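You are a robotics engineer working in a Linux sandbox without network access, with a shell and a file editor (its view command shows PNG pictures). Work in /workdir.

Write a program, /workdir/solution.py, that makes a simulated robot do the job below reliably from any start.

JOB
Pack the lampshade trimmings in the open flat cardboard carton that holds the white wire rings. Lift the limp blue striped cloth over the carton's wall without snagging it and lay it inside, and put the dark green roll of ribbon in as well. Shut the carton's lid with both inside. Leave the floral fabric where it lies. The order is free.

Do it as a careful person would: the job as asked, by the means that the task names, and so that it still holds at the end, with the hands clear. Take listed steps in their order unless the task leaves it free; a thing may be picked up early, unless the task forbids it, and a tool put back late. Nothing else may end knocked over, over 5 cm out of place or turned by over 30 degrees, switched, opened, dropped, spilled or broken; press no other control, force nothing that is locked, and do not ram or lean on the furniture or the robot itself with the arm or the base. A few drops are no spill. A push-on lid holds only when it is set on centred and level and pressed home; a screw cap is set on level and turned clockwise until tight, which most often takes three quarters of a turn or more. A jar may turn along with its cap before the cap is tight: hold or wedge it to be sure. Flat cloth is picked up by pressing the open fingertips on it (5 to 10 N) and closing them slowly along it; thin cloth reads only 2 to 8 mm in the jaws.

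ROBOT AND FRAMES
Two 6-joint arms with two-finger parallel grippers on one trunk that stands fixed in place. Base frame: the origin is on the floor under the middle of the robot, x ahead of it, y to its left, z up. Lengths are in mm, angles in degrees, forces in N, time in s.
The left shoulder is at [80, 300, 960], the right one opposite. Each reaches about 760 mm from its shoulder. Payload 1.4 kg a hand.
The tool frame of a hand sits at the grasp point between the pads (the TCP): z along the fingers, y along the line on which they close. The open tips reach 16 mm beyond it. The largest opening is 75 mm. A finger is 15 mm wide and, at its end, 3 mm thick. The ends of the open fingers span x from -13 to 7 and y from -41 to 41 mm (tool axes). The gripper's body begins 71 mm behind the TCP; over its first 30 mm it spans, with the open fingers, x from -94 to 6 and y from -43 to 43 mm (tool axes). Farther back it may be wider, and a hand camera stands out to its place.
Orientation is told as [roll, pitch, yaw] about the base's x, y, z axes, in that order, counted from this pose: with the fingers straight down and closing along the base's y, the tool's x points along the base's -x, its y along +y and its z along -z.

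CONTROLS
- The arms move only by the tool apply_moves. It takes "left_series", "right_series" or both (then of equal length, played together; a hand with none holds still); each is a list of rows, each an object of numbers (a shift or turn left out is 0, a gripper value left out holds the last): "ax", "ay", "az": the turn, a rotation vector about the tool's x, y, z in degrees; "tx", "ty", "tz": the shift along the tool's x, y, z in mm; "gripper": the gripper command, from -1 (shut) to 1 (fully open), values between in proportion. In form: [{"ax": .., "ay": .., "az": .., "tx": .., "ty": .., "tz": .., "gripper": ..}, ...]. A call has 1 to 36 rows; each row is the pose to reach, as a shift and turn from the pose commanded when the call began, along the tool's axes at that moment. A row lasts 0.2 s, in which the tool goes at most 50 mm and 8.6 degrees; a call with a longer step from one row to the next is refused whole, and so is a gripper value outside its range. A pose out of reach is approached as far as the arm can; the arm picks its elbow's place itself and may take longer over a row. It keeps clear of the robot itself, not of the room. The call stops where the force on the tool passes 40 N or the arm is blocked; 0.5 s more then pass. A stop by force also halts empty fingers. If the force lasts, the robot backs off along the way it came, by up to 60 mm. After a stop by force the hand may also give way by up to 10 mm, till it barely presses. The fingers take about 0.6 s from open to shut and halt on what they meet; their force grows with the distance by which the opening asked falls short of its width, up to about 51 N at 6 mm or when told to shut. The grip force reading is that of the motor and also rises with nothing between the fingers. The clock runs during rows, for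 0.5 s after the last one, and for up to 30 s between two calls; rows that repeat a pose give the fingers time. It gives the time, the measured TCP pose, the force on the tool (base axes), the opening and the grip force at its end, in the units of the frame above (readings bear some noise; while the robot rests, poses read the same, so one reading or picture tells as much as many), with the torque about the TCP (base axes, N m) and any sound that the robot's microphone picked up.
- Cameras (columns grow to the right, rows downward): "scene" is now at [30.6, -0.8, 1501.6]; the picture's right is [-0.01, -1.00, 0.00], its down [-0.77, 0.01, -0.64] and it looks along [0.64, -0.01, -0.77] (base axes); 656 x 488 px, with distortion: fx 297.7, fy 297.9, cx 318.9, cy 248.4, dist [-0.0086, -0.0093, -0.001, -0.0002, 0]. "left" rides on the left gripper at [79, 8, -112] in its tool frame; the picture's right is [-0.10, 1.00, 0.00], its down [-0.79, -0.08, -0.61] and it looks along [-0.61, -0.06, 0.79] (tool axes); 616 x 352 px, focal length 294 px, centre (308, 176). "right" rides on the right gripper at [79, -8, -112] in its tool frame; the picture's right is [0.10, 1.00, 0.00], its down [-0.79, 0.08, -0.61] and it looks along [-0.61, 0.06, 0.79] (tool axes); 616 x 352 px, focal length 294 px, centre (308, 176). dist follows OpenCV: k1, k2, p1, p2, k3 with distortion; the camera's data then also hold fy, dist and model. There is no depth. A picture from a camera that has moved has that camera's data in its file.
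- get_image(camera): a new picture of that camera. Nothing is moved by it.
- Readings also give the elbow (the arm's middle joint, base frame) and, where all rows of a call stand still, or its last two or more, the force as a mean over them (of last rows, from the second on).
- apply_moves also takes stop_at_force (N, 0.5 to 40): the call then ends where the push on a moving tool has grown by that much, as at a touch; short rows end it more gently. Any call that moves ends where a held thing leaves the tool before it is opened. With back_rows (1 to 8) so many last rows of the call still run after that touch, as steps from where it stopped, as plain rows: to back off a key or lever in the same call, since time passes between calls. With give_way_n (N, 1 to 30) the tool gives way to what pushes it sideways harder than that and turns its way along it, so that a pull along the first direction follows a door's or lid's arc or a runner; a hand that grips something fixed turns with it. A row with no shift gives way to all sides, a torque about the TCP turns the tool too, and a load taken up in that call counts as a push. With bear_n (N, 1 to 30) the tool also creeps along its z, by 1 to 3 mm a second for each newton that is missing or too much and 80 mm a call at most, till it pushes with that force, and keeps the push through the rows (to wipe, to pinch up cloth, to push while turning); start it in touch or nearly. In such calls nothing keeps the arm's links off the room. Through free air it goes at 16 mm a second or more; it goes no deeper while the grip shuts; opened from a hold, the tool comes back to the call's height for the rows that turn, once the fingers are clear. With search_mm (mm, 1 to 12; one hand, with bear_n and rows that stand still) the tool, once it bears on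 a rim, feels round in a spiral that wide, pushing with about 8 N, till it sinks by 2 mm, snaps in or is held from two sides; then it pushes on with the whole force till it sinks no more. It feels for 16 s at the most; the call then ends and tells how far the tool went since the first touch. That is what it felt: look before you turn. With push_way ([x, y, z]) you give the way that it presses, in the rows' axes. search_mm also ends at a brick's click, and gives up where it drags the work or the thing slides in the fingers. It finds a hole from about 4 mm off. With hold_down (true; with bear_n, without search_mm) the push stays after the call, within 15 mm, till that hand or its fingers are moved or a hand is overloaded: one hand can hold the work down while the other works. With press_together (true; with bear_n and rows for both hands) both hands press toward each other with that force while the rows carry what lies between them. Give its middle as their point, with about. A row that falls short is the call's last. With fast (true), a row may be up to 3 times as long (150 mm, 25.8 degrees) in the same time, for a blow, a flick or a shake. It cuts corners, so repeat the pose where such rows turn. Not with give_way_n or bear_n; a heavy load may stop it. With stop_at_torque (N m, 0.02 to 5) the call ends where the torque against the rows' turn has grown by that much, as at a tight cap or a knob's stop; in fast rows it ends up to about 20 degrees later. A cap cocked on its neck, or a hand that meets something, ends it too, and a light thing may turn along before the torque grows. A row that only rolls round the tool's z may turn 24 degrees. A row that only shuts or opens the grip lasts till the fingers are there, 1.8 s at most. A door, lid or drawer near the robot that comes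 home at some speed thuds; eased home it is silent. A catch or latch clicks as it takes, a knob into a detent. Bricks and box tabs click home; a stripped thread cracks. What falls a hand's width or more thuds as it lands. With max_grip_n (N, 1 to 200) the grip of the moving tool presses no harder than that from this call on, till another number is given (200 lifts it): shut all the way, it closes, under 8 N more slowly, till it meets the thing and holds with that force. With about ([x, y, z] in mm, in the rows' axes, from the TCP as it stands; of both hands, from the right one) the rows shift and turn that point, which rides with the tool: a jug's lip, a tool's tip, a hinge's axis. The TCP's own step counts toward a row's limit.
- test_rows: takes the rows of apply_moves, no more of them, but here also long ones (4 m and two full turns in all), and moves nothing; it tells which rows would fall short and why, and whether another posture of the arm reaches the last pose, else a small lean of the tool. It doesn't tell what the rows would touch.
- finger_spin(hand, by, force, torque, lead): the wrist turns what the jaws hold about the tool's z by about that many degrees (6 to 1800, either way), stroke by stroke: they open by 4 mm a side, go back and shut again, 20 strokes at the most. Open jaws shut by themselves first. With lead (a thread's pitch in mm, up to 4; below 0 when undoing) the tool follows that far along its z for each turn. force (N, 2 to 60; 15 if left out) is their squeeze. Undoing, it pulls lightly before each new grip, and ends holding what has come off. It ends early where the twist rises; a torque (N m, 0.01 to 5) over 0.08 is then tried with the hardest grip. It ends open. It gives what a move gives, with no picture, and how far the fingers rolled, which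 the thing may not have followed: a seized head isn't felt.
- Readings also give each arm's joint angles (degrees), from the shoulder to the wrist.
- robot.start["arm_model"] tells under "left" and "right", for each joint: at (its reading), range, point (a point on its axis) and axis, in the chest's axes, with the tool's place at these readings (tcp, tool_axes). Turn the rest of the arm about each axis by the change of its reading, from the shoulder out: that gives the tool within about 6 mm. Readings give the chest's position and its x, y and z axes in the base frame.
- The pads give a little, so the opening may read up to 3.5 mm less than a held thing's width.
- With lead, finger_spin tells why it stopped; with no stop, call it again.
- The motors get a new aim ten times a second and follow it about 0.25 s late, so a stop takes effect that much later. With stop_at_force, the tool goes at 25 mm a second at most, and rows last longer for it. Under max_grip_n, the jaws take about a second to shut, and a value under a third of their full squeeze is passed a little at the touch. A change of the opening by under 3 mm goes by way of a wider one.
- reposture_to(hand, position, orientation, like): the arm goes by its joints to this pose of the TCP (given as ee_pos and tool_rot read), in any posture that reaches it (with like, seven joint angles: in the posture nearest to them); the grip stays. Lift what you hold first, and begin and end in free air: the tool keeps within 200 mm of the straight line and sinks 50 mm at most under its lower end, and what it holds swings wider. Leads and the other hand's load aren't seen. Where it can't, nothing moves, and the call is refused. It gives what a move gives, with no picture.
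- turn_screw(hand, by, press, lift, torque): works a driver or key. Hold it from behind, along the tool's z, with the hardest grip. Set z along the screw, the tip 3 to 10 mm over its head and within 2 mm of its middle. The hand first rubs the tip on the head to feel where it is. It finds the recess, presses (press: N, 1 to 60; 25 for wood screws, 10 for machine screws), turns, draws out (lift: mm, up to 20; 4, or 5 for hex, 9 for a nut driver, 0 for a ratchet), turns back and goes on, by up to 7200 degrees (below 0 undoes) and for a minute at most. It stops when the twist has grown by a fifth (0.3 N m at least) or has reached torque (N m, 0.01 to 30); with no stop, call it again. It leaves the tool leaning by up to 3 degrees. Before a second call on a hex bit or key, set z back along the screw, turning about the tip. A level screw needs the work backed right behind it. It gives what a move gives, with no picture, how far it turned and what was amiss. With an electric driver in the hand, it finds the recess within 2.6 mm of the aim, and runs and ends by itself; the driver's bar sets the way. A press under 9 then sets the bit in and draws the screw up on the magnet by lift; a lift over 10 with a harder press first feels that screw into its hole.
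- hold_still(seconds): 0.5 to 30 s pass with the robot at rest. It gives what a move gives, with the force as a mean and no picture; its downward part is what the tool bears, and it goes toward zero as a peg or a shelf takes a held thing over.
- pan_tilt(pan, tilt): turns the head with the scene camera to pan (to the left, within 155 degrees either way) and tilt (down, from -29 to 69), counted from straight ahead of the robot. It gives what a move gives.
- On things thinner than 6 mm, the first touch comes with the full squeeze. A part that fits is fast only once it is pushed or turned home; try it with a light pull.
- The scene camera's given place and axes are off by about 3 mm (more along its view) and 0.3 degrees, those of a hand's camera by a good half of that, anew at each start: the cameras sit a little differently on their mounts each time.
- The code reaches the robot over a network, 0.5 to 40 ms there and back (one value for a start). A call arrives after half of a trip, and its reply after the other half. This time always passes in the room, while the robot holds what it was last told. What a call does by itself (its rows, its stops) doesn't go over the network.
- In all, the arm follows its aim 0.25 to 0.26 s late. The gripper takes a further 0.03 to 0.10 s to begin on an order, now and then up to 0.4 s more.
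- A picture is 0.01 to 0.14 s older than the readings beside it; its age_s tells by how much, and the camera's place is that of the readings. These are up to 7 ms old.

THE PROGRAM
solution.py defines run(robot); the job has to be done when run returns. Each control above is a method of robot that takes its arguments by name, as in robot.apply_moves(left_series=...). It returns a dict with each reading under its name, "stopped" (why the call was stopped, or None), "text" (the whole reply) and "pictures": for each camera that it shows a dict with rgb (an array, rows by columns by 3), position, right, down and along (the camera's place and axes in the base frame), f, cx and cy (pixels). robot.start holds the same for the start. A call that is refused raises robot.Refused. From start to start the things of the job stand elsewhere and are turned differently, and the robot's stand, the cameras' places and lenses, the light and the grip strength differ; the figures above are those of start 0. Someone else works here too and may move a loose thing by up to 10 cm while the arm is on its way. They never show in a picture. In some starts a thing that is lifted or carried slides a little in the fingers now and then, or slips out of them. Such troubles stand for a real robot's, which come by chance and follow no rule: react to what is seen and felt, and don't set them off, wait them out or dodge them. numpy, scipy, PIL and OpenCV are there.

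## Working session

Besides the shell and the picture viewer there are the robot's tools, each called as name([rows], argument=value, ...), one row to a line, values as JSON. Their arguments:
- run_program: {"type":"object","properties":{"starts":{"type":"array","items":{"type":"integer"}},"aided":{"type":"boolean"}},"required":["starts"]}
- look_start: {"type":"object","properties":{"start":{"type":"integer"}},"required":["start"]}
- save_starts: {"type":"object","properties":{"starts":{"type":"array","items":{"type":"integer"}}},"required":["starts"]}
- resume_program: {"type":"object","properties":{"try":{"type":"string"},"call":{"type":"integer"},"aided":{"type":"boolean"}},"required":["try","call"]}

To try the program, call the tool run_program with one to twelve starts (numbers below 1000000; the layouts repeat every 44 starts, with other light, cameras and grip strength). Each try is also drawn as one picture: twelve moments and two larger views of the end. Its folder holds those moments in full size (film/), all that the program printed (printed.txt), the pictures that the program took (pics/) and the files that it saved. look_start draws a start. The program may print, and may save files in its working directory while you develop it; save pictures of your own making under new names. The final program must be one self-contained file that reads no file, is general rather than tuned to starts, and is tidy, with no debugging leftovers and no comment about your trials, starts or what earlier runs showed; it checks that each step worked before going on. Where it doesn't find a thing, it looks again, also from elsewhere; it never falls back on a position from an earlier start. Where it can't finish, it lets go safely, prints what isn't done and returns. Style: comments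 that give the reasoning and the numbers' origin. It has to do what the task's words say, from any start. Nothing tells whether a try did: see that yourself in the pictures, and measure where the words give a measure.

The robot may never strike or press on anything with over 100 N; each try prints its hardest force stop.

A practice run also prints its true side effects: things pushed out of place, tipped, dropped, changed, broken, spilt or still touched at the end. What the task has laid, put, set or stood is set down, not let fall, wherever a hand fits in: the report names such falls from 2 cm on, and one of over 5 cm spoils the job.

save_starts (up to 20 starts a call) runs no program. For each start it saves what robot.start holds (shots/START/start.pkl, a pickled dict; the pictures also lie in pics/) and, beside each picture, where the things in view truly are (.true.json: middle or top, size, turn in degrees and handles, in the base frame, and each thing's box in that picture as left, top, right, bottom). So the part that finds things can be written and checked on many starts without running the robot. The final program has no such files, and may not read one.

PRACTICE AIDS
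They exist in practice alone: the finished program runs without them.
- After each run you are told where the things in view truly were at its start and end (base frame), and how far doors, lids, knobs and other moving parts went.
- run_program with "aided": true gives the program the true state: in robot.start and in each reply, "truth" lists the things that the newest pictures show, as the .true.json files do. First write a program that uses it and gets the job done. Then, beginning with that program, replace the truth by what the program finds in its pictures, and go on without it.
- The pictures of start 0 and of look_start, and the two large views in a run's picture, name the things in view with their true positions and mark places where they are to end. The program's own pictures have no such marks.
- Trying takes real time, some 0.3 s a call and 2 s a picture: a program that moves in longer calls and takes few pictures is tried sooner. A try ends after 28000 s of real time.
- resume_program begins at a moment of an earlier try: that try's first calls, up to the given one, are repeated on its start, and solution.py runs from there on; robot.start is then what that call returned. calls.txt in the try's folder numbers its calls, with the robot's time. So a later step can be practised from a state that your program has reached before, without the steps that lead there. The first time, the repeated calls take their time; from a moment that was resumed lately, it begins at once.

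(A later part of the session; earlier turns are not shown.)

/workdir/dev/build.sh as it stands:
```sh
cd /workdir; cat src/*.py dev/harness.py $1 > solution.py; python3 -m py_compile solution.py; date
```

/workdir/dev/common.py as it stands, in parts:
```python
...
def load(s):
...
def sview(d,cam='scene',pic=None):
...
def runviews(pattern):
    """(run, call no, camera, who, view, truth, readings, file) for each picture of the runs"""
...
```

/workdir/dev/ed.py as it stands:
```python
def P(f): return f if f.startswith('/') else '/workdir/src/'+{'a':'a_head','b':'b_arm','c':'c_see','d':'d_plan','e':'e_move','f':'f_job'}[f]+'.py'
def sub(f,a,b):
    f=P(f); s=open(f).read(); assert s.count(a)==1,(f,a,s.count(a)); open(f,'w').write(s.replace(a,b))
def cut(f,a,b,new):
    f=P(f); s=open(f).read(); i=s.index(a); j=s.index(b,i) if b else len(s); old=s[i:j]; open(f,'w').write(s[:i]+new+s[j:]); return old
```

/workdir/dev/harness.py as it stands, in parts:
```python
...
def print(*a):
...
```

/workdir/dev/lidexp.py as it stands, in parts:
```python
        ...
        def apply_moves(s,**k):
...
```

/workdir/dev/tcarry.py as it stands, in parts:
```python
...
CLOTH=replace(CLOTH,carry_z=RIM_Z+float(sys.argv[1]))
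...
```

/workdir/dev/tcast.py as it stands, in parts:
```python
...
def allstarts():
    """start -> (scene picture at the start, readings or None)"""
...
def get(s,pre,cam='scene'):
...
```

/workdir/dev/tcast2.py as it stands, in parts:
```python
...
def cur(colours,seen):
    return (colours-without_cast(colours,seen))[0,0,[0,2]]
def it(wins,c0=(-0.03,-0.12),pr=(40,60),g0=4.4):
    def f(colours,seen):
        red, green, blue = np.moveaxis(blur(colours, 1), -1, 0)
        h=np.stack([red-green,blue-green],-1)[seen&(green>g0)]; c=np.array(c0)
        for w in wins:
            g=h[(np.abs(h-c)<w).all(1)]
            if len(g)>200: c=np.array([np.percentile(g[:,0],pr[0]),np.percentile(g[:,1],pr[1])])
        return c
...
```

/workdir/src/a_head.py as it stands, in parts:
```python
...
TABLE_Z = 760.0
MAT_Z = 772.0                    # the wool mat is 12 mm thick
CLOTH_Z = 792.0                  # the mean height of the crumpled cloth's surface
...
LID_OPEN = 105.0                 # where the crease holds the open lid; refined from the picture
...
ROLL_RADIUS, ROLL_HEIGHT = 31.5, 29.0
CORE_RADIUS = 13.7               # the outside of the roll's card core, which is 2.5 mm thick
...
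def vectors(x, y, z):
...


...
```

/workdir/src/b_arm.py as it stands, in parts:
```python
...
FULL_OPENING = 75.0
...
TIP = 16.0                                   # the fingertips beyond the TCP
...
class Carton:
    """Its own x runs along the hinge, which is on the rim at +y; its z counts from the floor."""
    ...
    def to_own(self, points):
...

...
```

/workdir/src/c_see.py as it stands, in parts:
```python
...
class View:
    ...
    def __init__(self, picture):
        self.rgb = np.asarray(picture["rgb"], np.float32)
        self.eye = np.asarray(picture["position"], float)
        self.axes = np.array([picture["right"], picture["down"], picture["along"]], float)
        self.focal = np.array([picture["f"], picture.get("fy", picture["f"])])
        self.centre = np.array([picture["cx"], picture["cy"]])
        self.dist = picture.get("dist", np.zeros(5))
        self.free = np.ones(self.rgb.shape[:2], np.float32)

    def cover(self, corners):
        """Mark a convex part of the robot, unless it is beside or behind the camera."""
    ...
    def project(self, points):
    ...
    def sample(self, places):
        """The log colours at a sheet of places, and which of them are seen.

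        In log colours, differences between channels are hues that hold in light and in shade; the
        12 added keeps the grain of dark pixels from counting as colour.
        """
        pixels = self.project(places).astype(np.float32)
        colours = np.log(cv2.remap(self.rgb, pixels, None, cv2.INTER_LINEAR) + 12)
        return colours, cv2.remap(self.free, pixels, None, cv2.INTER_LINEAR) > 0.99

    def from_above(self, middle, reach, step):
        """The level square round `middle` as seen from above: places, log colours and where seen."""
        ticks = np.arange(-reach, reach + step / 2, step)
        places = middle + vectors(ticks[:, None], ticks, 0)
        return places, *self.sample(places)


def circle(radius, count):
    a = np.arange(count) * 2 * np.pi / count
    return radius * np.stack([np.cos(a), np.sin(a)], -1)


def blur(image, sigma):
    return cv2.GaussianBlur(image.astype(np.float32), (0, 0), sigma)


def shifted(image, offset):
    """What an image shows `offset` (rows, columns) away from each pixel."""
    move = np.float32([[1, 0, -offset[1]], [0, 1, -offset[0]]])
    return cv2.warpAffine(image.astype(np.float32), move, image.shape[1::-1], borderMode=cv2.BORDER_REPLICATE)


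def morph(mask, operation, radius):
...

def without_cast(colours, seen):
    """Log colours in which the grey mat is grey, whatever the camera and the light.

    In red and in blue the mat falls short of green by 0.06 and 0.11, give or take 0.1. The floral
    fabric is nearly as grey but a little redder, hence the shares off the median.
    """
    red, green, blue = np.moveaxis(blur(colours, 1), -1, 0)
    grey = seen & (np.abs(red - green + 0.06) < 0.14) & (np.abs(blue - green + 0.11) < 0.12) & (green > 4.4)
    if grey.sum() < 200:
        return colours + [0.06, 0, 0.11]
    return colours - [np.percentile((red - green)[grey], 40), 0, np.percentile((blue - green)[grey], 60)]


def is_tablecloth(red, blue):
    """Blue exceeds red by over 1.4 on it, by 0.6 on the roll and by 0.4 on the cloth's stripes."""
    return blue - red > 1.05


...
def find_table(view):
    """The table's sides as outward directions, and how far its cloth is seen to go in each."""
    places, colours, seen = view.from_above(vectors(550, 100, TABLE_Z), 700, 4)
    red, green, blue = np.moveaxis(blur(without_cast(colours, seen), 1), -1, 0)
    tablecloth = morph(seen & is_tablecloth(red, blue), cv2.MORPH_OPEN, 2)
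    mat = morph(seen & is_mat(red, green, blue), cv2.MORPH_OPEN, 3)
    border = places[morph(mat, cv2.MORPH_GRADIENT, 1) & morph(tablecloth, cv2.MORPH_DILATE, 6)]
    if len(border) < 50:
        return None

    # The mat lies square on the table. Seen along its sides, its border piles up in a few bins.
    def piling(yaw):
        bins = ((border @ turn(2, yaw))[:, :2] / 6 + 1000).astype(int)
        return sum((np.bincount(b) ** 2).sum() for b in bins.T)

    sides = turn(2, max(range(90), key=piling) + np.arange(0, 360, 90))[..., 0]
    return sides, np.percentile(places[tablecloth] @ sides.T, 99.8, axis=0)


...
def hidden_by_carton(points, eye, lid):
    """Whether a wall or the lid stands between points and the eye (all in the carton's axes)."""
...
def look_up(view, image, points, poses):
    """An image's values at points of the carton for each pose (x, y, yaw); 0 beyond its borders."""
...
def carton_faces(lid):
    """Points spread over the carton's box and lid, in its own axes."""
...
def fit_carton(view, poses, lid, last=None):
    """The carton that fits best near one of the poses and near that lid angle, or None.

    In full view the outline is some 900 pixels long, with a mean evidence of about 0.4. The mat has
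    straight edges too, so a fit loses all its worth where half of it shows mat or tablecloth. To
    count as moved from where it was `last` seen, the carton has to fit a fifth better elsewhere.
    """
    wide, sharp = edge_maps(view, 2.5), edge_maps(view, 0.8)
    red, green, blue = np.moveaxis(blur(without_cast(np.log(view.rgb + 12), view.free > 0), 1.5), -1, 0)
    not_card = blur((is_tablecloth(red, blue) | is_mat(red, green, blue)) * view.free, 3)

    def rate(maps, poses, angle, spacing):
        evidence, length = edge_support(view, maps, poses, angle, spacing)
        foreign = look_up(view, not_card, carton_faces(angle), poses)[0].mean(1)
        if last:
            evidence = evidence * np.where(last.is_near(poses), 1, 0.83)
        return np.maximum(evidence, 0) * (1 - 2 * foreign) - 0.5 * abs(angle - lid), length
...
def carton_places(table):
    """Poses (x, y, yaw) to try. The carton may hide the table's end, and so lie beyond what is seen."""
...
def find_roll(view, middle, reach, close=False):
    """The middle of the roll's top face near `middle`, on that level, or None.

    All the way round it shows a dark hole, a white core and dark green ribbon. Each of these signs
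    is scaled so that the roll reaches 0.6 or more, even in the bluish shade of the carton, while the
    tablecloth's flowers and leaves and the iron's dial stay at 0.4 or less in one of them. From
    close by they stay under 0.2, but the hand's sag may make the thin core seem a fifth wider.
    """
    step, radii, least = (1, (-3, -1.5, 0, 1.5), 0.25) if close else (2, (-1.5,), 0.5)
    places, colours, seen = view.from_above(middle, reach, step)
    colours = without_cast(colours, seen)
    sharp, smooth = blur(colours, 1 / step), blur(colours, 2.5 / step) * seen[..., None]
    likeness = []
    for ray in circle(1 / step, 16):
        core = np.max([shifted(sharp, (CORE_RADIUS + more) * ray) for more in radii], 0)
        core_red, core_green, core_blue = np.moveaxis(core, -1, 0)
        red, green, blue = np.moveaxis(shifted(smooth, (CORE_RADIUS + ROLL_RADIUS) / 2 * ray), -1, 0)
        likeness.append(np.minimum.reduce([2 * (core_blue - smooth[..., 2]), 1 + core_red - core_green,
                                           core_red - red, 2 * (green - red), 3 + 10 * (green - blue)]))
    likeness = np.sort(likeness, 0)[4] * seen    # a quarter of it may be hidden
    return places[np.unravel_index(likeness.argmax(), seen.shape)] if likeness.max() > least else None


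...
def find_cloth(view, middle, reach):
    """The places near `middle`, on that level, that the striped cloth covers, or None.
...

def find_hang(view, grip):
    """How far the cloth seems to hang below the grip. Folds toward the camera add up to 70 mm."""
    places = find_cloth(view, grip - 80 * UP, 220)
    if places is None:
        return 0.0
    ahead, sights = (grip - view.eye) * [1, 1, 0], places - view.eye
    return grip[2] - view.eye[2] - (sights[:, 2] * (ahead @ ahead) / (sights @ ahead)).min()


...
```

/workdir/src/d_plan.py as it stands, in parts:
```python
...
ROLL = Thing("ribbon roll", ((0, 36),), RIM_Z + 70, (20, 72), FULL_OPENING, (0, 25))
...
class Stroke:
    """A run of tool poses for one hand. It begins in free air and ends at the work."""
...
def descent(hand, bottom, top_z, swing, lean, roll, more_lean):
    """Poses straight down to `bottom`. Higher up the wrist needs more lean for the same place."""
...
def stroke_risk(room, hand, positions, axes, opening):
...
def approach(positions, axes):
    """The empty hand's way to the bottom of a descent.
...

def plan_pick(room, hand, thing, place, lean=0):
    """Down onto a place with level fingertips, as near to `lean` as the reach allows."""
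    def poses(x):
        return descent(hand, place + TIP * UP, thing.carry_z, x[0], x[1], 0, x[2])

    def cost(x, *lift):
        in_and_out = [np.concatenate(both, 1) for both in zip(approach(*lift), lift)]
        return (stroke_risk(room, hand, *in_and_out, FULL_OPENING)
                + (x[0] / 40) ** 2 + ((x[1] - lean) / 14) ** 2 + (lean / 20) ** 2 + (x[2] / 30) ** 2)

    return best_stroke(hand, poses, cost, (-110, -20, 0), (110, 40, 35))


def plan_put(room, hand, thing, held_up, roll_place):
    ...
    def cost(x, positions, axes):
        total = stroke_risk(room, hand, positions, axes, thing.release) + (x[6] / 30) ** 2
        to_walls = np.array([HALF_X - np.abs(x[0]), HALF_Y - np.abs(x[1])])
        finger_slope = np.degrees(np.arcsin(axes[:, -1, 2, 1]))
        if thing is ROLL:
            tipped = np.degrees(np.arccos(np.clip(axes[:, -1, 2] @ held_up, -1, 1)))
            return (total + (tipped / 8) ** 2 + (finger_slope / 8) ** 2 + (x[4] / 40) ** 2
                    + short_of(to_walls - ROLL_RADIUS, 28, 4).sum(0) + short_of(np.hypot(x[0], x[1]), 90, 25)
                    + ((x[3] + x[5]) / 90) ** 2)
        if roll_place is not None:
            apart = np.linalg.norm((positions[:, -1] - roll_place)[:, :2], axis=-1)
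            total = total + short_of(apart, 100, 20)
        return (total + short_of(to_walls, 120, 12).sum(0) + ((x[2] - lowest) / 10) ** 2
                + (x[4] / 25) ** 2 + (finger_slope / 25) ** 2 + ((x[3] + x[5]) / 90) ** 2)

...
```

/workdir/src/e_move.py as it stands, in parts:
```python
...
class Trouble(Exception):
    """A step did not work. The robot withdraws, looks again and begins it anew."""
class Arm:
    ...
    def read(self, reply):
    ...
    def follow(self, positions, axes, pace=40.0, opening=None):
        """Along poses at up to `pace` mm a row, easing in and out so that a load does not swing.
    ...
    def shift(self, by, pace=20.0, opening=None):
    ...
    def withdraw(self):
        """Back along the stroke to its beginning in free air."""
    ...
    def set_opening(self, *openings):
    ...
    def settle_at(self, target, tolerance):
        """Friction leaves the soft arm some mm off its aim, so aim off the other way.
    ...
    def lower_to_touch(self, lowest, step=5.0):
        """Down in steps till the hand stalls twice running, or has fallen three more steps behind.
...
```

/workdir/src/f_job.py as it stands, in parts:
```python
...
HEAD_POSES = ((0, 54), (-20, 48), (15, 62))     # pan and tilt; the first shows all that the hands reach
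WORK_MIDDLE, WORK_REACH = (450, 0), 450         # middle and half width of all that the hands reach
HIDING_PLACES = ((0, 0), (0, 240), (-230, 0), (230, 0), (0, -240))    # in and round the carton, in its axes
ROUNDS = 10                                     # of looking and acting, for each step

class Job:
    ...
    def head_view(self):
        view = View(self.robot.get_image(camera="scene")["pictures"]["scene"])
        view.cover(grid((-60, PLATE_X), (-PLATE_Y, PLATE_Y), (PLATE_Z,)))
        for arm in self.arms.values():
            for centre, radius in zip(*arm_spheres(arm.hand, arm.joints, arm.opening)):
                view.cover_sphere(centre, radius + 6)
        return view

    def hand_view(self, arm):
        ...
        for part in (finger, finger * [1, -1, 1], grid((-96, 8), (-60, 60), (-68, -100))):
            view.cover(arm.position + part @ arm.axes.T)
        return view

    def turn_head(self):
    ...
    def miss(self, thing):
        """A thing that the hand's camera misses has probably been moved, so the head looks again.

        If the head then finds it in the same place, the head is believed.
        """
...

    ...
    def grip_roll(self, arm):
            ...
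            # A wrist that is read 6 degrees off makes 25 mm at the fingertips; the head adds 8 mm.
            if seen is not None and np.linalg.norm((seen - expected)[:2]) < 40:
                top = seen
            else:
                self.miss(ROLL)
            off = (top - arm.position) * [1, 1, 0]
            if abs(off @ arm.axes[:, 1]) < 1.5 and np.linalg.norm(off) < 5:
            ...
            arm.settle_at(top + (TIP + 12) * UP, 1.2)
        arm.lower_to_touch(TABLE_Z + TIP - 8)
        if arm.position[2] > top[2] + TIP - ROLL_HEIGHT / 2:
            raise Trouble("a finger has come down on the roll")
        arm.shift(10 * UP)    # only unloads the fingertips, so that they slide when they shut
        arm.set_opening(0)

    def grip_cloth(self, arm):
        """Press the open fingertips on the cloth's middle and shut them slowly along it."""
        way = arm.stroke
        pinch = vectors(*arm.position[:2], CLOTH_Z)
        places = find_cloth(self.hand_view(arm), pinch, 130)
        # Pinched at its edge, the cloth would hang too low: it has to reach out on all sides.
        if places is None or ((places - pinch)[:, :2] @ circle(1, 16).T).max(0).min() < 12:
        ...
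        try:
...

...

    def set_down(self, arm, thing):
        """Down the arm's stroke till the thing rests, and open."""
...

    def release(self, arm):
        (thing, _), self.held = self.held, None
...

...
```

```bash
cd /workdir/dev && cat > e8.py <<'EOF'
from ed import *
sub('c','''        self.free = np.ones(self.rgb.shape[:2], np.float32)
''','''        self.free = np.ones(self.rgb.shape[:2], np.float32)
        self.cast = np.float32([-0.03, 0, -0.12])    # the mat's log colour in average light
''')
sub('c','''cv2.INTER_LINEAR) + 12)
        return colours''','''cv2.INTER_LINEAR) + 12) - self.cast
        return colours''')
sub('c','''        return places, *self.sample(places)
''','''        return places, *self.sample(places)

    def balance(self, spread):
        """Make the mat grey. Light and camera shift its hues by 0.04 on average, and by up to 0.14.

        The floral fabric, the walls and the card are greyish too, but all of them are yellower.
        """
        _, colours, seen = self.from_above(vectors(*WORK_MIDDLE, MAT_Z), WORK_REACH, 4)
        colours = blur(colours, 1)[morph(seen, cv2.MORPH_ERODE, 2)]
        hues = colours - colours[:, 1:2]
        hues = hues[(np.abs(hues) < spread).all(1) & (colours[:, 1] > 4.4)]
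        if len(hues) > 200:
            bluer_half = hues[hues[:, 2].argsort()[len(hues) // 2:]]
            alike = (np.abs(hues - np.median(bluer_half, 0)) < 0.06).all(1)
            self.cast += np.median(hues[alike] if alike.any() else hues, 0)
''')
cut('c','def without_cast','def is_tablecloth','')
s=open(P('c')).read()
s=s.replace('blur(without_cast(colours, seen),','blur(colours,').replace('    colours = without_cast(colours, seen)\n','').replace('without_cast(np.log(view.rgb + 12), view.free > 0)','np.log(view.rgb + 12) - view.cast')
open(P('c'),'w').write(s); assert 'without_cast' not in s
sub('f','''WORK_MIDDLE, WORK_REACH = (450, 0), 450         # middle and half width of all that the hands reach
''','')
sub('a','''
UP = np''','''
WORK_MIDDLE, WORK_REACH = (450, 0), 450      # middle and half width of all that the hands reach
UP = np''')
sub('f','''radius + 6)
        return view''','''radius + 6)
        view.balance(0.2)
        return view''')
sub('f','''@ arm.axes.T)
        return view''','''@ arm.axes.T)
        view.balance(0.12)    # it may not see the mat, and must not go by the card instead
        return view''')
EOF
python3 e8.py; python3 treg.py '0[12]*' 1 0 0 > r0n.txt & python3 treg.py '0[12]*' 1 0 0.1 > r1n.txt; wait; cat r0n.txt r1n.txt
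```

```text
grip_cloth {'edge': 26, 'ok': 65, 'none': 3}; grip_roll {'ok': 196, 'none': 7, 'WRONG': 2}; hand_views cloth in {'ok': 4}; hand_views cloth out {'none': 22, 'ok': 11, 'WRONG': 1}; hand_views roll in {'ok': 8, 'none': 12, 'WRONG': 2}; hand_views roll out {'none': 16}; locate cloth in {'ok': 48, 'none': 4, 'misjudged': 9}; locate cloth out {'ok': 256}; locate roll in {'ok': 178, 'none': 20}; locate roll out {'ok': 111, 'none': 8}; pick_up {'ok': 47, 'none': 22, 'LOW': 2}; 
grip_cloth {'edge': 20, 'ok': 73, 'none': 1}; grip_roll {'ok': 195, 'none': 7, 'WRONG': 3}; hand_views cloth in {'ok': 4}; hand_views cloth out {'none': 21, 'ok': 11, 'WRONG': 2}; hand_views roll in {'ok': 8, 'none': 13, 'WRONG': 1}; hand_views roll out {'none': 16}; locate cloth in {'ok': 48, 'none': 4, 'misjudged': 9}; locate cloth out {'ok': 256}; locate roll in {'ok': 178, 'none': 20}; locate roll out {'ok': 111, 'none': 8}; pick_up {'ok': 46, 'none': 23, 'LOW': 2}; 
```

```bash
cd /workdir/dev && cat > tall.py <<'EOF'
from tcast import *
n=0; M=[]
for s,pre in [x for x in allstarts().items() if x[0]>1061][int(sys.argv[1])::2]:
    v,T=get(s,pre); T={**load(s%44)[1],**T}; out=[]; n+=1
    tb=find_table(v); t=T['ring carton']
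    if tb is None: out.append('NO TABLE')
    else:
        e=(np.degrees(np.arctan2(tb[0][0,1],tb[0][0,0]))-T['wool pressing mat']['yaw']+45)%90-45
        if abs(e)>3: out.append(f'table yaw {e:.0f}')
        c=fit_carton(v,carton_places(tb),LID_OPEN)
        vis=look_up(v,v.free,carton_faces(105),np.array([[*t['centre'][:2],t['yaw']]]))[0].mean()
        if c is None: out.append(f'no carton (free {vis:.2f})')
        else:
            e=np.array([c.x-t['centre'][0],c.y-t['centre'][1],(c.yaw-t['yaw']+180)%360-180,c.lid-105])
            if (abs(e)>[14,14,4,5]).any(): out.append(f'carton {e.round()} (free {vis:.2f})')
    for name,r in (('ribbon roll',find_roll(v,vectors(*WORK_MIDDLE,MAT_Z+ROLL_HEIGHT),WORK_REACH)),('striped rag',find_cloth(v,vectors(*WORK_MIDDLE,CLOTH_Z),WORK_REACH))):
        if name not in T:
            continue
        p=np.array(T[name]['centre']); ring=p+vectors(*circle(30,12).T,10)
        vis=(v.sample(ring[None])[1][0]&~hidden_by_carton(Carton(*t['centre'][:2],t['yaw'],105).to_own(ring),Carton(*t['centre'][:2],t['yaw'],105).to_own(v.eye),105)).mean()
        if r is None:
            if vis>.7: out.append(f'no {name} (free {vis:.2f})')
        elif (d:=np.linalg.norm((r.reshape(-1,3).mean(0)-p)[:2]))>(20 if 'roll' in name else 50): out.append(f'{name} off {d:.0f} (free {vis:.2f})')
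    if out: print(s,s%44,*out,flush=True)
print(n,'done')
EOF
python3 tall.py 0 > m1.txt & python3 tall.py 1 > m2.txt; wait; cat m1.txt m2.txt; python3 treg.py '024*' 1 0 0 v
```

```text
5138 34 no ribbon roll (free 1.00)
70 done
5099 39 carton [-28.  23.  -4.  -4.] (free 0.41)
5109 5 no ribbon roll (free 1.00)
5123 19 no ribbon roll (free 1.00)
70 done
Still running in the background as job /tmp/bash_jobs.1000/bc9a012a3abf (pid 9660).
```

```bash
cd /workdir/dev && sleep 20; cat /tmp/bash_jobs.1000/bc9a012a3abf/stdout | tail -n +7; cat > t19.py <<'EOF'
from tcast import *
tiles=[]
for s in map(int,sys.argv[1:]):
    d,T=load(s); T={**load(s%44)[1],**T}; v=sview(d); u,w=v.project(np.array(T['ribbon roll']['centre'])).round().astype(int)
    tiles.append(cv2.resize(v.rgb[w-30:w+30,u-30:u+30,::-1].astype(np.uint8),None,fx=6,fy=6,interpolation=cv2.INTER_CUBIC))
cv2.imwrite('z.jpg',np.hstack(tiles))
EOF
python3 t19.py 5138 5109 5123 5001
```

```text
024/89 71 pick_up none
024/89 80 locate roll in none
024/92 58 pick_up none
024/94 50 locate roll in none
024/94 52 hand_views cloth out none
024/94 56 locate roll in none
024/94 75 locate roll in none
024/94 75 locate cloth in none
grip_cloth {'ok': 9}; grip_roll {'ok': 20}; hand_views cloth in {'ok': 1}; hand_views cloth out {'none': 1}; hand_views roll in {'ok': 2}; locate cloth in {'ok': 8, 'none': 1}; locate cloth out {'ok': 25}; locate roll in {'ok': 21, 'none': 4}; locate roll out {'ok': 9}; pick_up {'ok': 7, 'none': 2}; 
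```

View /workdir/dev/z.jpg

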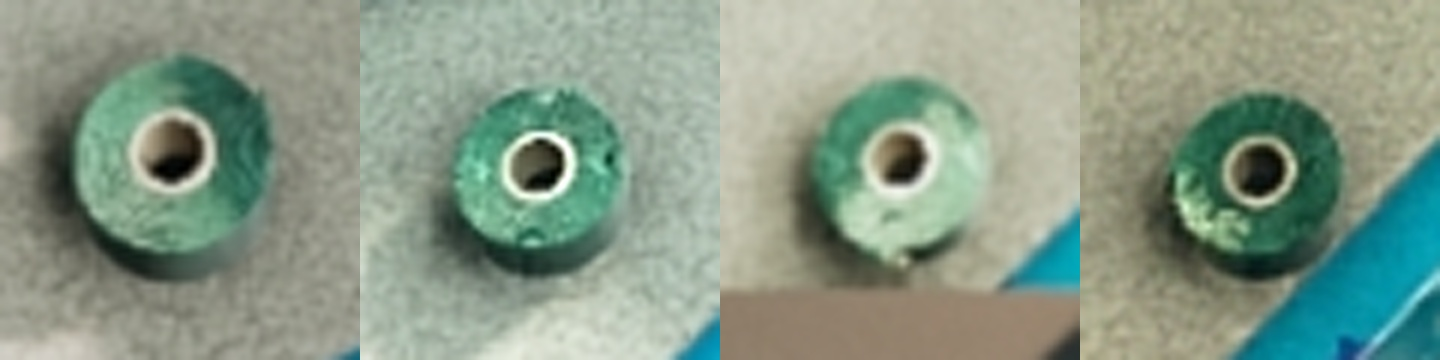

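```bash
cd /workdir/dev && cat > t20.py <<'EOF'
from tcast import *
cv2.setNumThreads(1)
def scores(view,t,close=False,middle=vectors(*WORK_MIDDLE,MAT_Z+ROLL_HEIGHT),reach=WORK_REACH):
    step, radii = (1, (-3, -1.5, 0, 1.5)) if close else (2, (-1.5,))
    places, colours, seen = view.from_above(middle, reach, step)
    sharp, smooth = blur(colours, 1 / step), blur(colours, 2.5 / step) * seen[..., None]
    L = []
    for ray in circle(1 / step, 16):
        core = np.max([shifted(sharp, (CORE_RADIUS + more) * ray) for more in radii], 0)
        core_red, core_green, core_blue = np.moveaxis(core, -1, 0)
        red, green, blue = np.moveaxis(shifted(smooth, (CORE_RADIUS + ROLL_RADIUS) / 2 * ray), -1, 0)
        a=np.minimum.reduce([2 * (core_blue - smooth[..., 2]), 1 + core_red - core_green,3 + 10 * (green - blue)]); b=np.minimum(core_red - red, 2 * (green - red))
        L.append([np.minimum(a,b*g) for g in (1,np.maximum(np.exp(red-4.4),1),np.maximum(np.exp(red-4.2),1),np.maximum(np.exp(red-4.0),1))])
    L=np.sort(np.float32(L),0)[4]*seen; near=np.linalg.norm((places-t)[...,:2],axis=-1)<45
    return L[:,near].max(1,initial=0),L[:,~near].max(1)
R=[]
if sys.argv[1]=='0':
  for s,pre in allstarts().items():
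    v,T=get(s,pre)
    if 'ribbon roll' not in T: continue
    p=np.array(T['ribbon roll']['centre']); vis=v.sample((p+vectors(*circle(30,12).T,10))[None])[1].mean()
    R.append((s,vis>.9,*scores(v,p)))
else:
  for run,n,cam,who,v,T,rd,f in runviews('0[12]*'):
    if 'ribbon roll' not in T: continue
    p=np.array(T['ribbon roll']['centre'])
    if who=='hand_views' or who=='locate' and n%3==0: R.append((f'{run}:{n}{cam[0]}',False,*scores(v(),p)))
    if who=='grip_roll' and n%2: R.append((f'{run}:{n}close',False,*scores(v(),p,True,p+14*UP,100)))
for k in range(4):
    print(k,'true',[(r[0],round(float(r[2][k]),2)) for r in sorted([r for r in R if r[1]],key=lambda r:r[2][k])[:7]],'false',[(r[0],round(float(r[3][k]),2)) for r in sorted(R,key=lambda r:-r[3][k])[:7]])
EOF
export OMP_NUM_THREADS=1 OPENBLAS_NUM_THREADS=1; python3 t20.py 0 > m1.txt & python3 t20.py 1 > m2.txt; wait; cat m1.txt m2.txt
```

```text
0 true [(5123, 0.16), (5138, 0.36), (5109, 0.49), (5092, 0.68), (5014, 0.68), (5054, 0.7), (5019, 0.72)] false [(5026, 0.42), (7, 0.4), (5115, 0.4), (5071, 0.4), (5085, 0.4), (5060, 0.4), (15, 0.4)]
1 true [(5123, 0.36), (5138, 0.63), (5092, 0.7), (5019, 0.72), (5083, 0.73), (5014, 0.75), (5063, 0.76)] false [(5026, 0.42), (7, 0.4), (5115, 0.4), (5071, 0.4), (5085, 0.4), (5060, 0.4), (15, 0.4)]
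2 true [(5123, 0.44), (5083, 0.73), (5092, 0.74), (5138, 0.77), (5019, 0.78), (5063, 0.78), (94, 0.8)] false [(5026, 0.42), (7, 0.4), (5115, 0.4), (5071, 0.4), (5085, 0.4), (5060, 0.4), (15, 0.4)]
3 true [(5123, 0.54), (5099, 0.83), (16, 0.83), (1032, 0.83), (5011, 0.84), (5132, 0.86), (5083, 0.86)] false [(5026, 0.42), (5016, 0.42), (36, 0.42), (56, 0.41), (5005, 0.4), (7, 0.4), (5115, 0.4)]
0 true [] false [('018/46:51r', 0.57), ('018/46:101r', 0.52), ('018/46:108r', 0.49), ('018/87:47close', 0.39), ('013/84:39s', 0.38), ('018/59:85r', 0.37), ('018/87:71close', 0.37)]
1 true [] false [('018/46:51r', 0.57), ('018/46:101r', 0.52), ('018/46:108r', 0.49), ('016/55:79r', 0.43), ('018/87:47close', 0.39), ('013/84:39s', 0.38), ('018/59:85r', 0.37)]
2 true [] false [('018/46:51r', 0.57), ('018/46:101r', 0.52), ('018/46:108r', 0.49), ('016/55:79r', 0.45), ('018/87:47close', 0.39), ('013/84:39s', 0.38), ('018/59:85r', 0.37)]
3 true [] false [('018/46:51r', 0.57), ('018/46:101r', 0.52), ('018/46:108r', 0.49), ('016/55:79r', 0.45), ('018/87:47close', 0.4), ('013/84:39s', 0.39), ('019/87:132s', 0.37)]
```

```bash
cd /workdir && cat > solution.py <<'EOF'
def run(robot):
    r=robot.apply_moves(left_series=[{'gripper':-1}]); print(r['left_width'],r['left_grasp_force'])
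    r=robot.hold_still(seconds=1); print(r['left_width'],r['left_grasp_force'])
EOF
```

```text
(no output)
```

resume_program(try="028_start1053", call=63)

```text
start 1053: the program ran to its end; ended at 106 s after 2 calls; force stops 0; side effects: wiping rag is still touched; picture: runs/038_start1053/film.png
truly, at the start (base frame, mm): ribbon roll middle [398.0, 9.0, 786.0], turned -41.0 degrees; ring carton middle [606.0, -80.0, 798.0], turned -41.0 degrees; striped rag middle [483.0, 204.0, 788.0], its own corners [[428.0, 187.0, 773.0], [434.0, 160.0, 798.0], [543.0, 116.0, 782.0], [440.0, 216.0, 782.0]], 27% lying open; ring carton lid middle [719.0, 50.0, 972.0], turned to 105.1 degrees (shut 0.0, open 120.0); wool pressing mat middle [346.0, 347.0, 766.0], turned -45.0 degrees; floral fabric piece middle [250.0, 387.0, 773.0], its own corners [[28.0, 411.0, 772.0], [278.0, 186.0, 772.0], [451.0, 357.0, 780.0], [203.0, 581.0, 772.0]], 100% lying open; iron rest middle [566.0, 368.0, 779.0], turned 135.0 degrees; wire ring middle [600.0, -78.0, 765.0], turned 139.0 degrees; wire ring middle [615.0, -83.0, 768.0], turned -179.0 degrees; iron dial middle [771.0, 191.0, 807.0], turned to 0.0 degrees (shut 0.0, open 240.0); craft iron middle [760.0, 204.0, 817.0], turned 132.0 degrees; small spray bottle trigger middle [672.0, 614.0, 940.0], turned to -0.0 degrees (shut 0.0, open 20.0); small spray bottle middle [700.0, 601.0, 872.0], turned -25.0 degrees
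truly, at the end (base frame, mm): ribbon roll middle [541.0, -121.0, 781.0], turned -52.0 degrees; ring carton middle [606.0, -80.0, 798.0], turned -41.0 degrees; striped rag middle [632.0, -85.0, 1007.0], its own corners [[620.0, -62.0, 916.0], [607.0, -77.0, 1006.0], [595.0, -83.0, 963.0], [648.0, -45.0, 1006.0]], 17% lying open; ring carton lid middle [719.0, 51.0, 972.0], turned to 105.1 degrees (shut 0.0, open 120.0); wire ring middle [615.0, -83.0, 769.0], turned -179.0 degrees; wire ring middle [600.0, -78.0, 765.0], turned 139.0 degrees; iron dial middle [771.0, 191.0, 807.0], turned to 0.0 degrees (shut 0.0, open 240.0); craft iron middle [760.0, 204.0, 817.0], turned 132.0 degrees
truly, parts that move: ring carton lid turns from 0 (shut) to 120 (open) degrees: 105.1 at the start, 105.1 to 105.1 on the way, 105.1 at the end; iron dial turns from 0 (shut) to 240 (open) degrees: 0 at the start, 0 to 0 on the way, 0 at the end; small spray bottle trigger turns from 0 (shut) to 20 (open) degrees: -0 at the start, -0 to -0 on the way, -0 at the end
2.6 58.2
2.6 57.9
```

```bash
cd /workdir && cp dev/final_028.py solution.py; cat dev/drop.py dev/sum.py dev/lg.sh; grep -h "set_opening<grip_cloth" runs/0[12]*/log.txt | sed 's/.* w \([0-9.]*\) .*/\1/' | sort -n | tr '\n' ' '; echo;  grep -h "travel<park" runs/0[12]*/log.txt | sed 's/.* w \([0-9.]*\) .*/\1/' | sort -n | uniq -c | tr '\n' ' '; cat dev/tcarry.py
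```

```text
# fault injection (development only): open the fingers part of the way through the first carry of each thing
_travel = Job.travel
_done = set()
def _t(self, arm, goal, opening=None):
    if self.held and self.held[0].name not in _done:
        _done.add(self.held[0].name)
        arm.withdraw()
        way = plan_route(self.room, arm.hand, joints(arm.hand, arm.aim, arm.aim_axes)[0], goal, arm.opening, self.held[0].load)
        P, A = tool_pose(arm.hand, way)
        d = self.room.carton.depth_inside(P)
        want = np.random.default_rng(int(abs(arm.position.sum()) * 10)).uniform(-45, 15)
        k = max(int((d > want).argmax()), 2)
        arm.follow(P[:k], A[:k], 30)
        _LOG.append(f'INJECT drop at depth {d[k]:.0f}')
        arm.set_opening(75, 75, 75); arm.set_opening(0)
        raise Trouble('injected slip')
    _travel(self, arm, goal, opening)
Job.travel = _t
import sys,glob,re
for r in sorted(glob.glob('/workdir/runs/'+sys.argv[1])):
    L=open(r+'/log.txt').read().split('\n')
    pr=[l[6:].replace('Trying again: ','')[:60] for l in L if l.startswith('PRINT') and 'The roll and' not in l]
    roll=[m.group(1) for l in L if (m:=re.search(r'TRUE roll (\[.*?\] \d+)',l))]
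    cart=[eval(m.group(1)) for l in L if 'TRUE' in l and (m:=re.search(r'carton (\[.*?\])',l))]
    hang=[m.group(1) for l in L if (m:=re.search(r'find_hang: (-?\d+)',l))]
    low=[int(m.group(2)) for l in L if (m:=re.search(r'rag \[-?\d+, -?\d+, (\d+)\] [\d.]+ (\d+)',l)) and int(m.group(1))>900]
    print(r.split('_start')[1],'roll',roll[-1:],'carton moved',[a-b for a,b in zip(cart[-1],cart[0])][:2] if cart else '','draws',sum('shift<clear_sill' in l for l in L)//2,'looks',sum('<hand_views' in l for l in L if 'image' in l),'hang',hang,'low',min(low,default=''),'click',sum('click' in l for l in L),pr)
grep -v -E "image|lower_to_touch|settle_at|draw_back" /workdir/runs/$1/log.txt | sed -E 's/ F\[[^]]*\]//; s/ q \[[^]]*\]//; s/ \([0-9.]+s\)//; s/\.[0-9]([],])/\1/g; s/^ +/ /; s/  +/ /g' | cut -c1-${2:-170}
0.0 0.0 0.0 0.0 0.0 2.0 2.3 2.6 2.9 3.2 3.2 3.3 3.5 3.5 3.6 3.6 3.8 4.0 4.2 4.4 4.7 4.8 4.8 4.8 4.9 4.9 5.1 5.1 5.2 5.3 5.3 5.7 5.9 6.0 6.0 6.1 6.2 6.2 6.2 6.2 6.2 6.2 6.3 6.3 6.5 6.5 6.5 6.5 6.5 6.6 6.7 6.7 6.8 6.9 6.9 7.0 7.0 7.0 7.0 7.0 7.1 7.2 7.2 7.2 7.2 7.3 7.6 7.6 7.6 7.6 8.3 8.5 8.6 8.6 8.6 8.8 
    286 0.0 exec(open('/workdir/dev/tplan.py').read().split("if __name__")[0])
CLOTH=replace(CLOTH,carry_z=RIM_Z+float(sys.argv[1]))
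for s in range(44):
    d,T=load(s); room=troom(T); out=f'{s:2d}'
    j=Job(Fake(d,d['pictures'])); j.room=room
    th=CLOTH; pl=np.array([*T['striped rag']['centre'][:2],MAT_Z])
    try: a,b=cs(j,th,pl)
    except Trouble: print(out+' NONE',flush=True); continue
    h=a.hand
    w=plan_route(room,h,a.entry(),b.entry(),5,th.load)
    out+=f' {h[0]} {a.cost:2.0f}/{lean(a):2.0f} {b.cost:2.0f}/{lean(b):2.0f} {a.positions[0,2]-RIM_Z:.0f} {b.positions[0,2]-RIM_Z:.0f}'+(' RELAY' if room.carton.depth_inside(b.positions[-1])<0 else '')
    if w is None: out+=' XX'
    print(out,flush=True)
```

```bash
cd /workdir/dev && cat > e9.py <<'EOF'
from ed import *
sub('c','''        likeness.append(np.minimum.reduce([2 * (core_blue - smooth[..., 2]), 1 + core_red - core_green,
                                           core_red - red, 2 * (green - red), 3 + 10 * (green - blue)]))
''','''        glare = np.maximum(np.exp(red - 4), 1)    # white light thins the contrasts as it brightens
        likeness.append(np.minimum.reduce([2 * (core_blue - smooth[..., 2]), 1 + core_red - core_green,
                                           glare * (core_red - red), 2 * glare * (green - red),
                                           3 + 10 * (green - blue)]))
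''')
sub('c','''def find_hang(''','''def shows_flowers(view, middle):
    """Whether 2 square cm of the floral fabric's pink show beside the cloth that lies at `middle`."""
    _, colours, seen = view.from_above(middle, 80, 2)
    red, green, blue = np.moveaxis(blur(colours, 1), -1, 0)
    return (seen & (red - green > 0.25) & (blue > green) & (green > 4.2)).sum() > 50


def find_hang(''')
sub('d','''def plan_pick(''','''def way_out(positions, axes):
    """The opened hand's way up a descent. It begins along the fingers, as one may be under a fold."""
    back = -60 * axes[..., -1:, :, 2] * [1, 1, 0]
    return positions + back * (positions[..., 2:] > positions[..., -1:, 2:]), axes


def joined(*runs):
    return [np.concatenate(parts, 1) for parts in zip(*runs)]


def plan_pick(''')
sub('d','''        in_and_out = [np.concatenate(both, 1) for both in zip(approach(*lift), lift)]
        return (stroke_risk(room, hand, *in_and_out, FULL_OPENING)''','''        return (stroke_risk(room, hand, *joined(approach(*lift), lift), FULL_OPENING)''')
sub('d','''        total = stroke_risk(room, hand, positions, axes, thing.release) + (x[6] / 30) ** 2
''','''        if thing is CLOTH:
            positions, axes = joined(way_out(positions, axes), (positions, axes))
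        total = stroke_risk(room, hand, positions, axes, thing.release) + (x[6] / 30) ** 2
''')
sub('f','''            if seen is not None and np.linalg.norm((seen - expected)[:2]) < 40:
                top = seen
            else:
                self.miss(ROLL)
''','''            if seen is None or np.linalg.norm((seen - expected)[:2]) > 40:
                self.miss(ROLL)
            top = top if seen is None else seen
''')
sub('f','''        If the head then finds it in the same place, the head is believed.''','''        If the head then finds it in the same place, the grip goes ahead.''')
sub('f','''        way = arm.stroke
        pinch = vectors(*arm.position[:2], CLOTH_Z)
        places = find_cloth(self.hand_view(arm), pinch, 130)
''','''        way, view = arm.stroke, self.hand_view(arm)
        pinch = vectors(*arm.position[:2], CLOTH_Z)
        places = find_cloth(view, pinch, 130)
''')
sub('f','''        arm.lower_to_touch(TABLE_Z + TIP - 8)
        try:
''','''        arm.lower_to_touch(TABLE_Z + TIP - 8)
        if shows_flowers(view, pinch):    # pressed down, the fingers would gather that fabric too
            arm.settle_at(arm.position + 8 * UP, 1)
        try:
''')
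cut('f','    def set_down(','    def release(','''    def lower(self, arm, thing):
        """Down the arm's stroke till the thing rests."""
        way = arm.stroke
        if thing is ROLL:
            arm.follow(way.positions[1:] + 10 * UP, way.axes[1:], 18)
            arm.lower_to_touch(TABLE_Z + TIP - 8)
            arm.shift(10 * UP)
        else:
            arm.follow(way.positions, way.axes, 18)
        if arm.position[2] > way.positions[-1, 2] + 40:
            raise Trouble(f"the {thing.name} has met something on its way down")

    def set_down(self, arm, thing):
        """Lower the thing, open and rise. Shutting the jaws then tells if it has come up again."""
        way, held = arm.stroke, self.held
        for _ in range(3):
            self.lower(arm, thing)
            self.release(arm)
            if thing is CLOTH:
                arm.stroke = Stroke(way.hand, *way_out(way.positions, way.axes), way.cost)
            arm.withdraw()
            arm.set_opening(0)
            if arm.opening < thing.width[0]:
                return
            arm.stroke, self.held = way, held
        raise Trouble(f"the {thing.name} does not come off the {arm.hand} hand")

''')
EOF
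cp -r ../src /tmp/src_old; cat tplan.py | head -30; python3 tcarry.py 210 > m1.txt; python3 e9.py; python3 tcarry.py 210 > m2.txt; paste m1.txt m2.txt | sed 's/ 210//g' | pr -2 -t -w 130
```

```text
exec(open('/workdir/dev/common.py').read())
def troom(T):
    t=T['ring carton']; m=np.array(T['wool pressing mat']['centre']); 
    u,v=unit(np.array([1.,1,0])),unit(np.array([1.,-1,0]))
    c=Carton(*t['centre'][:2],t['yaw'],105.)
    cs=c.to_base(grid((-125,125),(-135,135),(0,)))
    return Room(c,((u,u@m+575),(v,max(v@m+625,(cs@v).max()+10))))
def cs(j,th,pl):
    r=j.choose_strokes(th,pl)
    if not r: raise Trouble()
    return r
def lean(s): return np.degrees(np.arccos(-s.axes[-1][2,2]))
def route(room,h,a,b,op,load=()):
    w=plan_route(room,h,a,b,op,load)
    if w is None: return 'XX'
    c,r=arm_spheres(h,w,op); return '%2.0f'%min(99,(room.distance(h,c)-r).min())
if __name__=='__main__':
  for s in map(int,sys.argv[1:]):
    d,T=load(s); room=troom(T); t0=time.time(); out=f'{s:2d} y{room.carton.yaw:4.0f} back'
    j=Job(Fake(d,d['pictures'])); j.room=room
    for h,a in j.arms.items():
        p,R=tool_pose(h,PARKED[h]); mid=vectors(240,a.position[1],935)
        P=np.vstack([np.linspace(a.position,mid,12),np.linspace(mid,p,6)])
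        q,sl=joints(h,P,np.repeat(a.axes[None],18,0)); c,r=arm_spheres(h,q,0); g=(room.distance(h,c)-r)[:,:-5].min(1)
        out+=f' {min(g[0],99):.0f}/{min(g.min(),99):.0f}/{sl.min():.0f}'
    for th,n in ((ROLL,'ribbon roll'),(CLOTH,'striped rag')):
        pl=np.array([*T[n]['centre'][:2],MAT_Z]); out+=' |'
        try: a,b=cs(j,th,pl)
        except Trouble: out+=' NONE'; continue
        h=a.hand; e=Stroke(h,*approach(a.positions,a.axes),0).entry()
 0 l  0/ 2  3/26	 0 l  0/ 2  3/24			 22 l  1/13  5/34	 22 l  1/13  4/31
 1 l  0/ 9  3/26	 1 l  0/ 9  3/26			 23 l  0/ 3  5/35	 23 l  0/ 3  6/30
 2 l  0/ 3  3/27	 2 l  0/ 3  3/27			 24 l  1/12  2/21	 24 l  1/12  2/21
 3 l  1/13  2/24	 3 l  1/13  2/23			 25 l  0/ 4  6/31	 25 l  0/ 4  6/30
 4 l  7/31 27/60	 4 l  7/31 27/60			 26 l  0/ 3  4/27	 26 l  0/ 3  4/32
 5 l  0/ 4  9/44	 5 l  0/ 4 11/45			 27 l  3/11 19/57	 27 l  3/11 20/56
 6 l  0/ 3  5/34	 6 l  0/ 3  5/33			 28 l  4/18  1/18 RELAY	 28 l  4/18  1/18 RELAY
 7 l  0/ 3  3/27	 7 l  0/ 3  3/26			 29 l  1/13  6/38	 29 l  1/13  6/38
 8 l  0/ 3  3/27	 8 l  0/ 3  3/27			 30 l  0/ 3  5/32	 30 l  0/ 3  5/32
 9 l  1/ 7 10/48	 9 l  1/ 7 11/44			 31 l  0/ 4  8/38	 31 l  0/ 4  8/39
10 l  0/ 3  3/26	10 l  0/ 3  4/28			 32 l  1/ 4 11/50	 32 l  1/ 4 12/46
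11 l  5/28  2/28 RELAY	11 l  5/28  2/28 RELAY			 33 NONE 33 NONE
12 l  0/ 2  3/25	12 l  0/ 2  2/24			 34 l  0/ 9  2/23	 34 l  0/ 9  2/22
13 r  7/37  8/37	13 r  7/37  7/36			 35 l  4/25  2/25 RELAY	 35 l  4/25  2/25 RELAY
14 l  0/ 4  6/39	14 l  0/ 4  5/35			 36 l  0/ 3  5/33	 36 l  0/ 3  4/27
15 l  0/ 3  4/30	15 l  0/ 3  5/34			 37 l  0/ 4  7/42	 37 l  0/ 4  8/40
16 l  0/ 4  6/36	16 l  0/ 4  8/39			 38 l  1/13  2/24	 38 l  1/13  2/23
17 l  0/ 3  4/30	17 l  0/ 3  4/31			 39 r  7/37  3/20	 39 r  7/37  4/29
18 l  2/18  4/26	18 l  2/18  4/26			 40 l  0/ 3  5/35	 40 l  0/ 3  6/35
19 l  0/ 2  2/23	19 l  0/ 2  2/23			 41 l  0/ 5  8/44	 41 l  0/ 5  9/42
20 r  7/37  2/22	20 r  7/37  2/21			 42 l  1/13  5/34	 42 l  1/13  4/31
21 l  1/12  1/17	21 l  1/12  1/18			 43 l  0/ 4  8/41	 43 l  0/ 4 10/43
```

```bash
cd /workdir && sh dev/build.sh
```

```text
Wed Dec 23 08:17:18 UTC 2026
```

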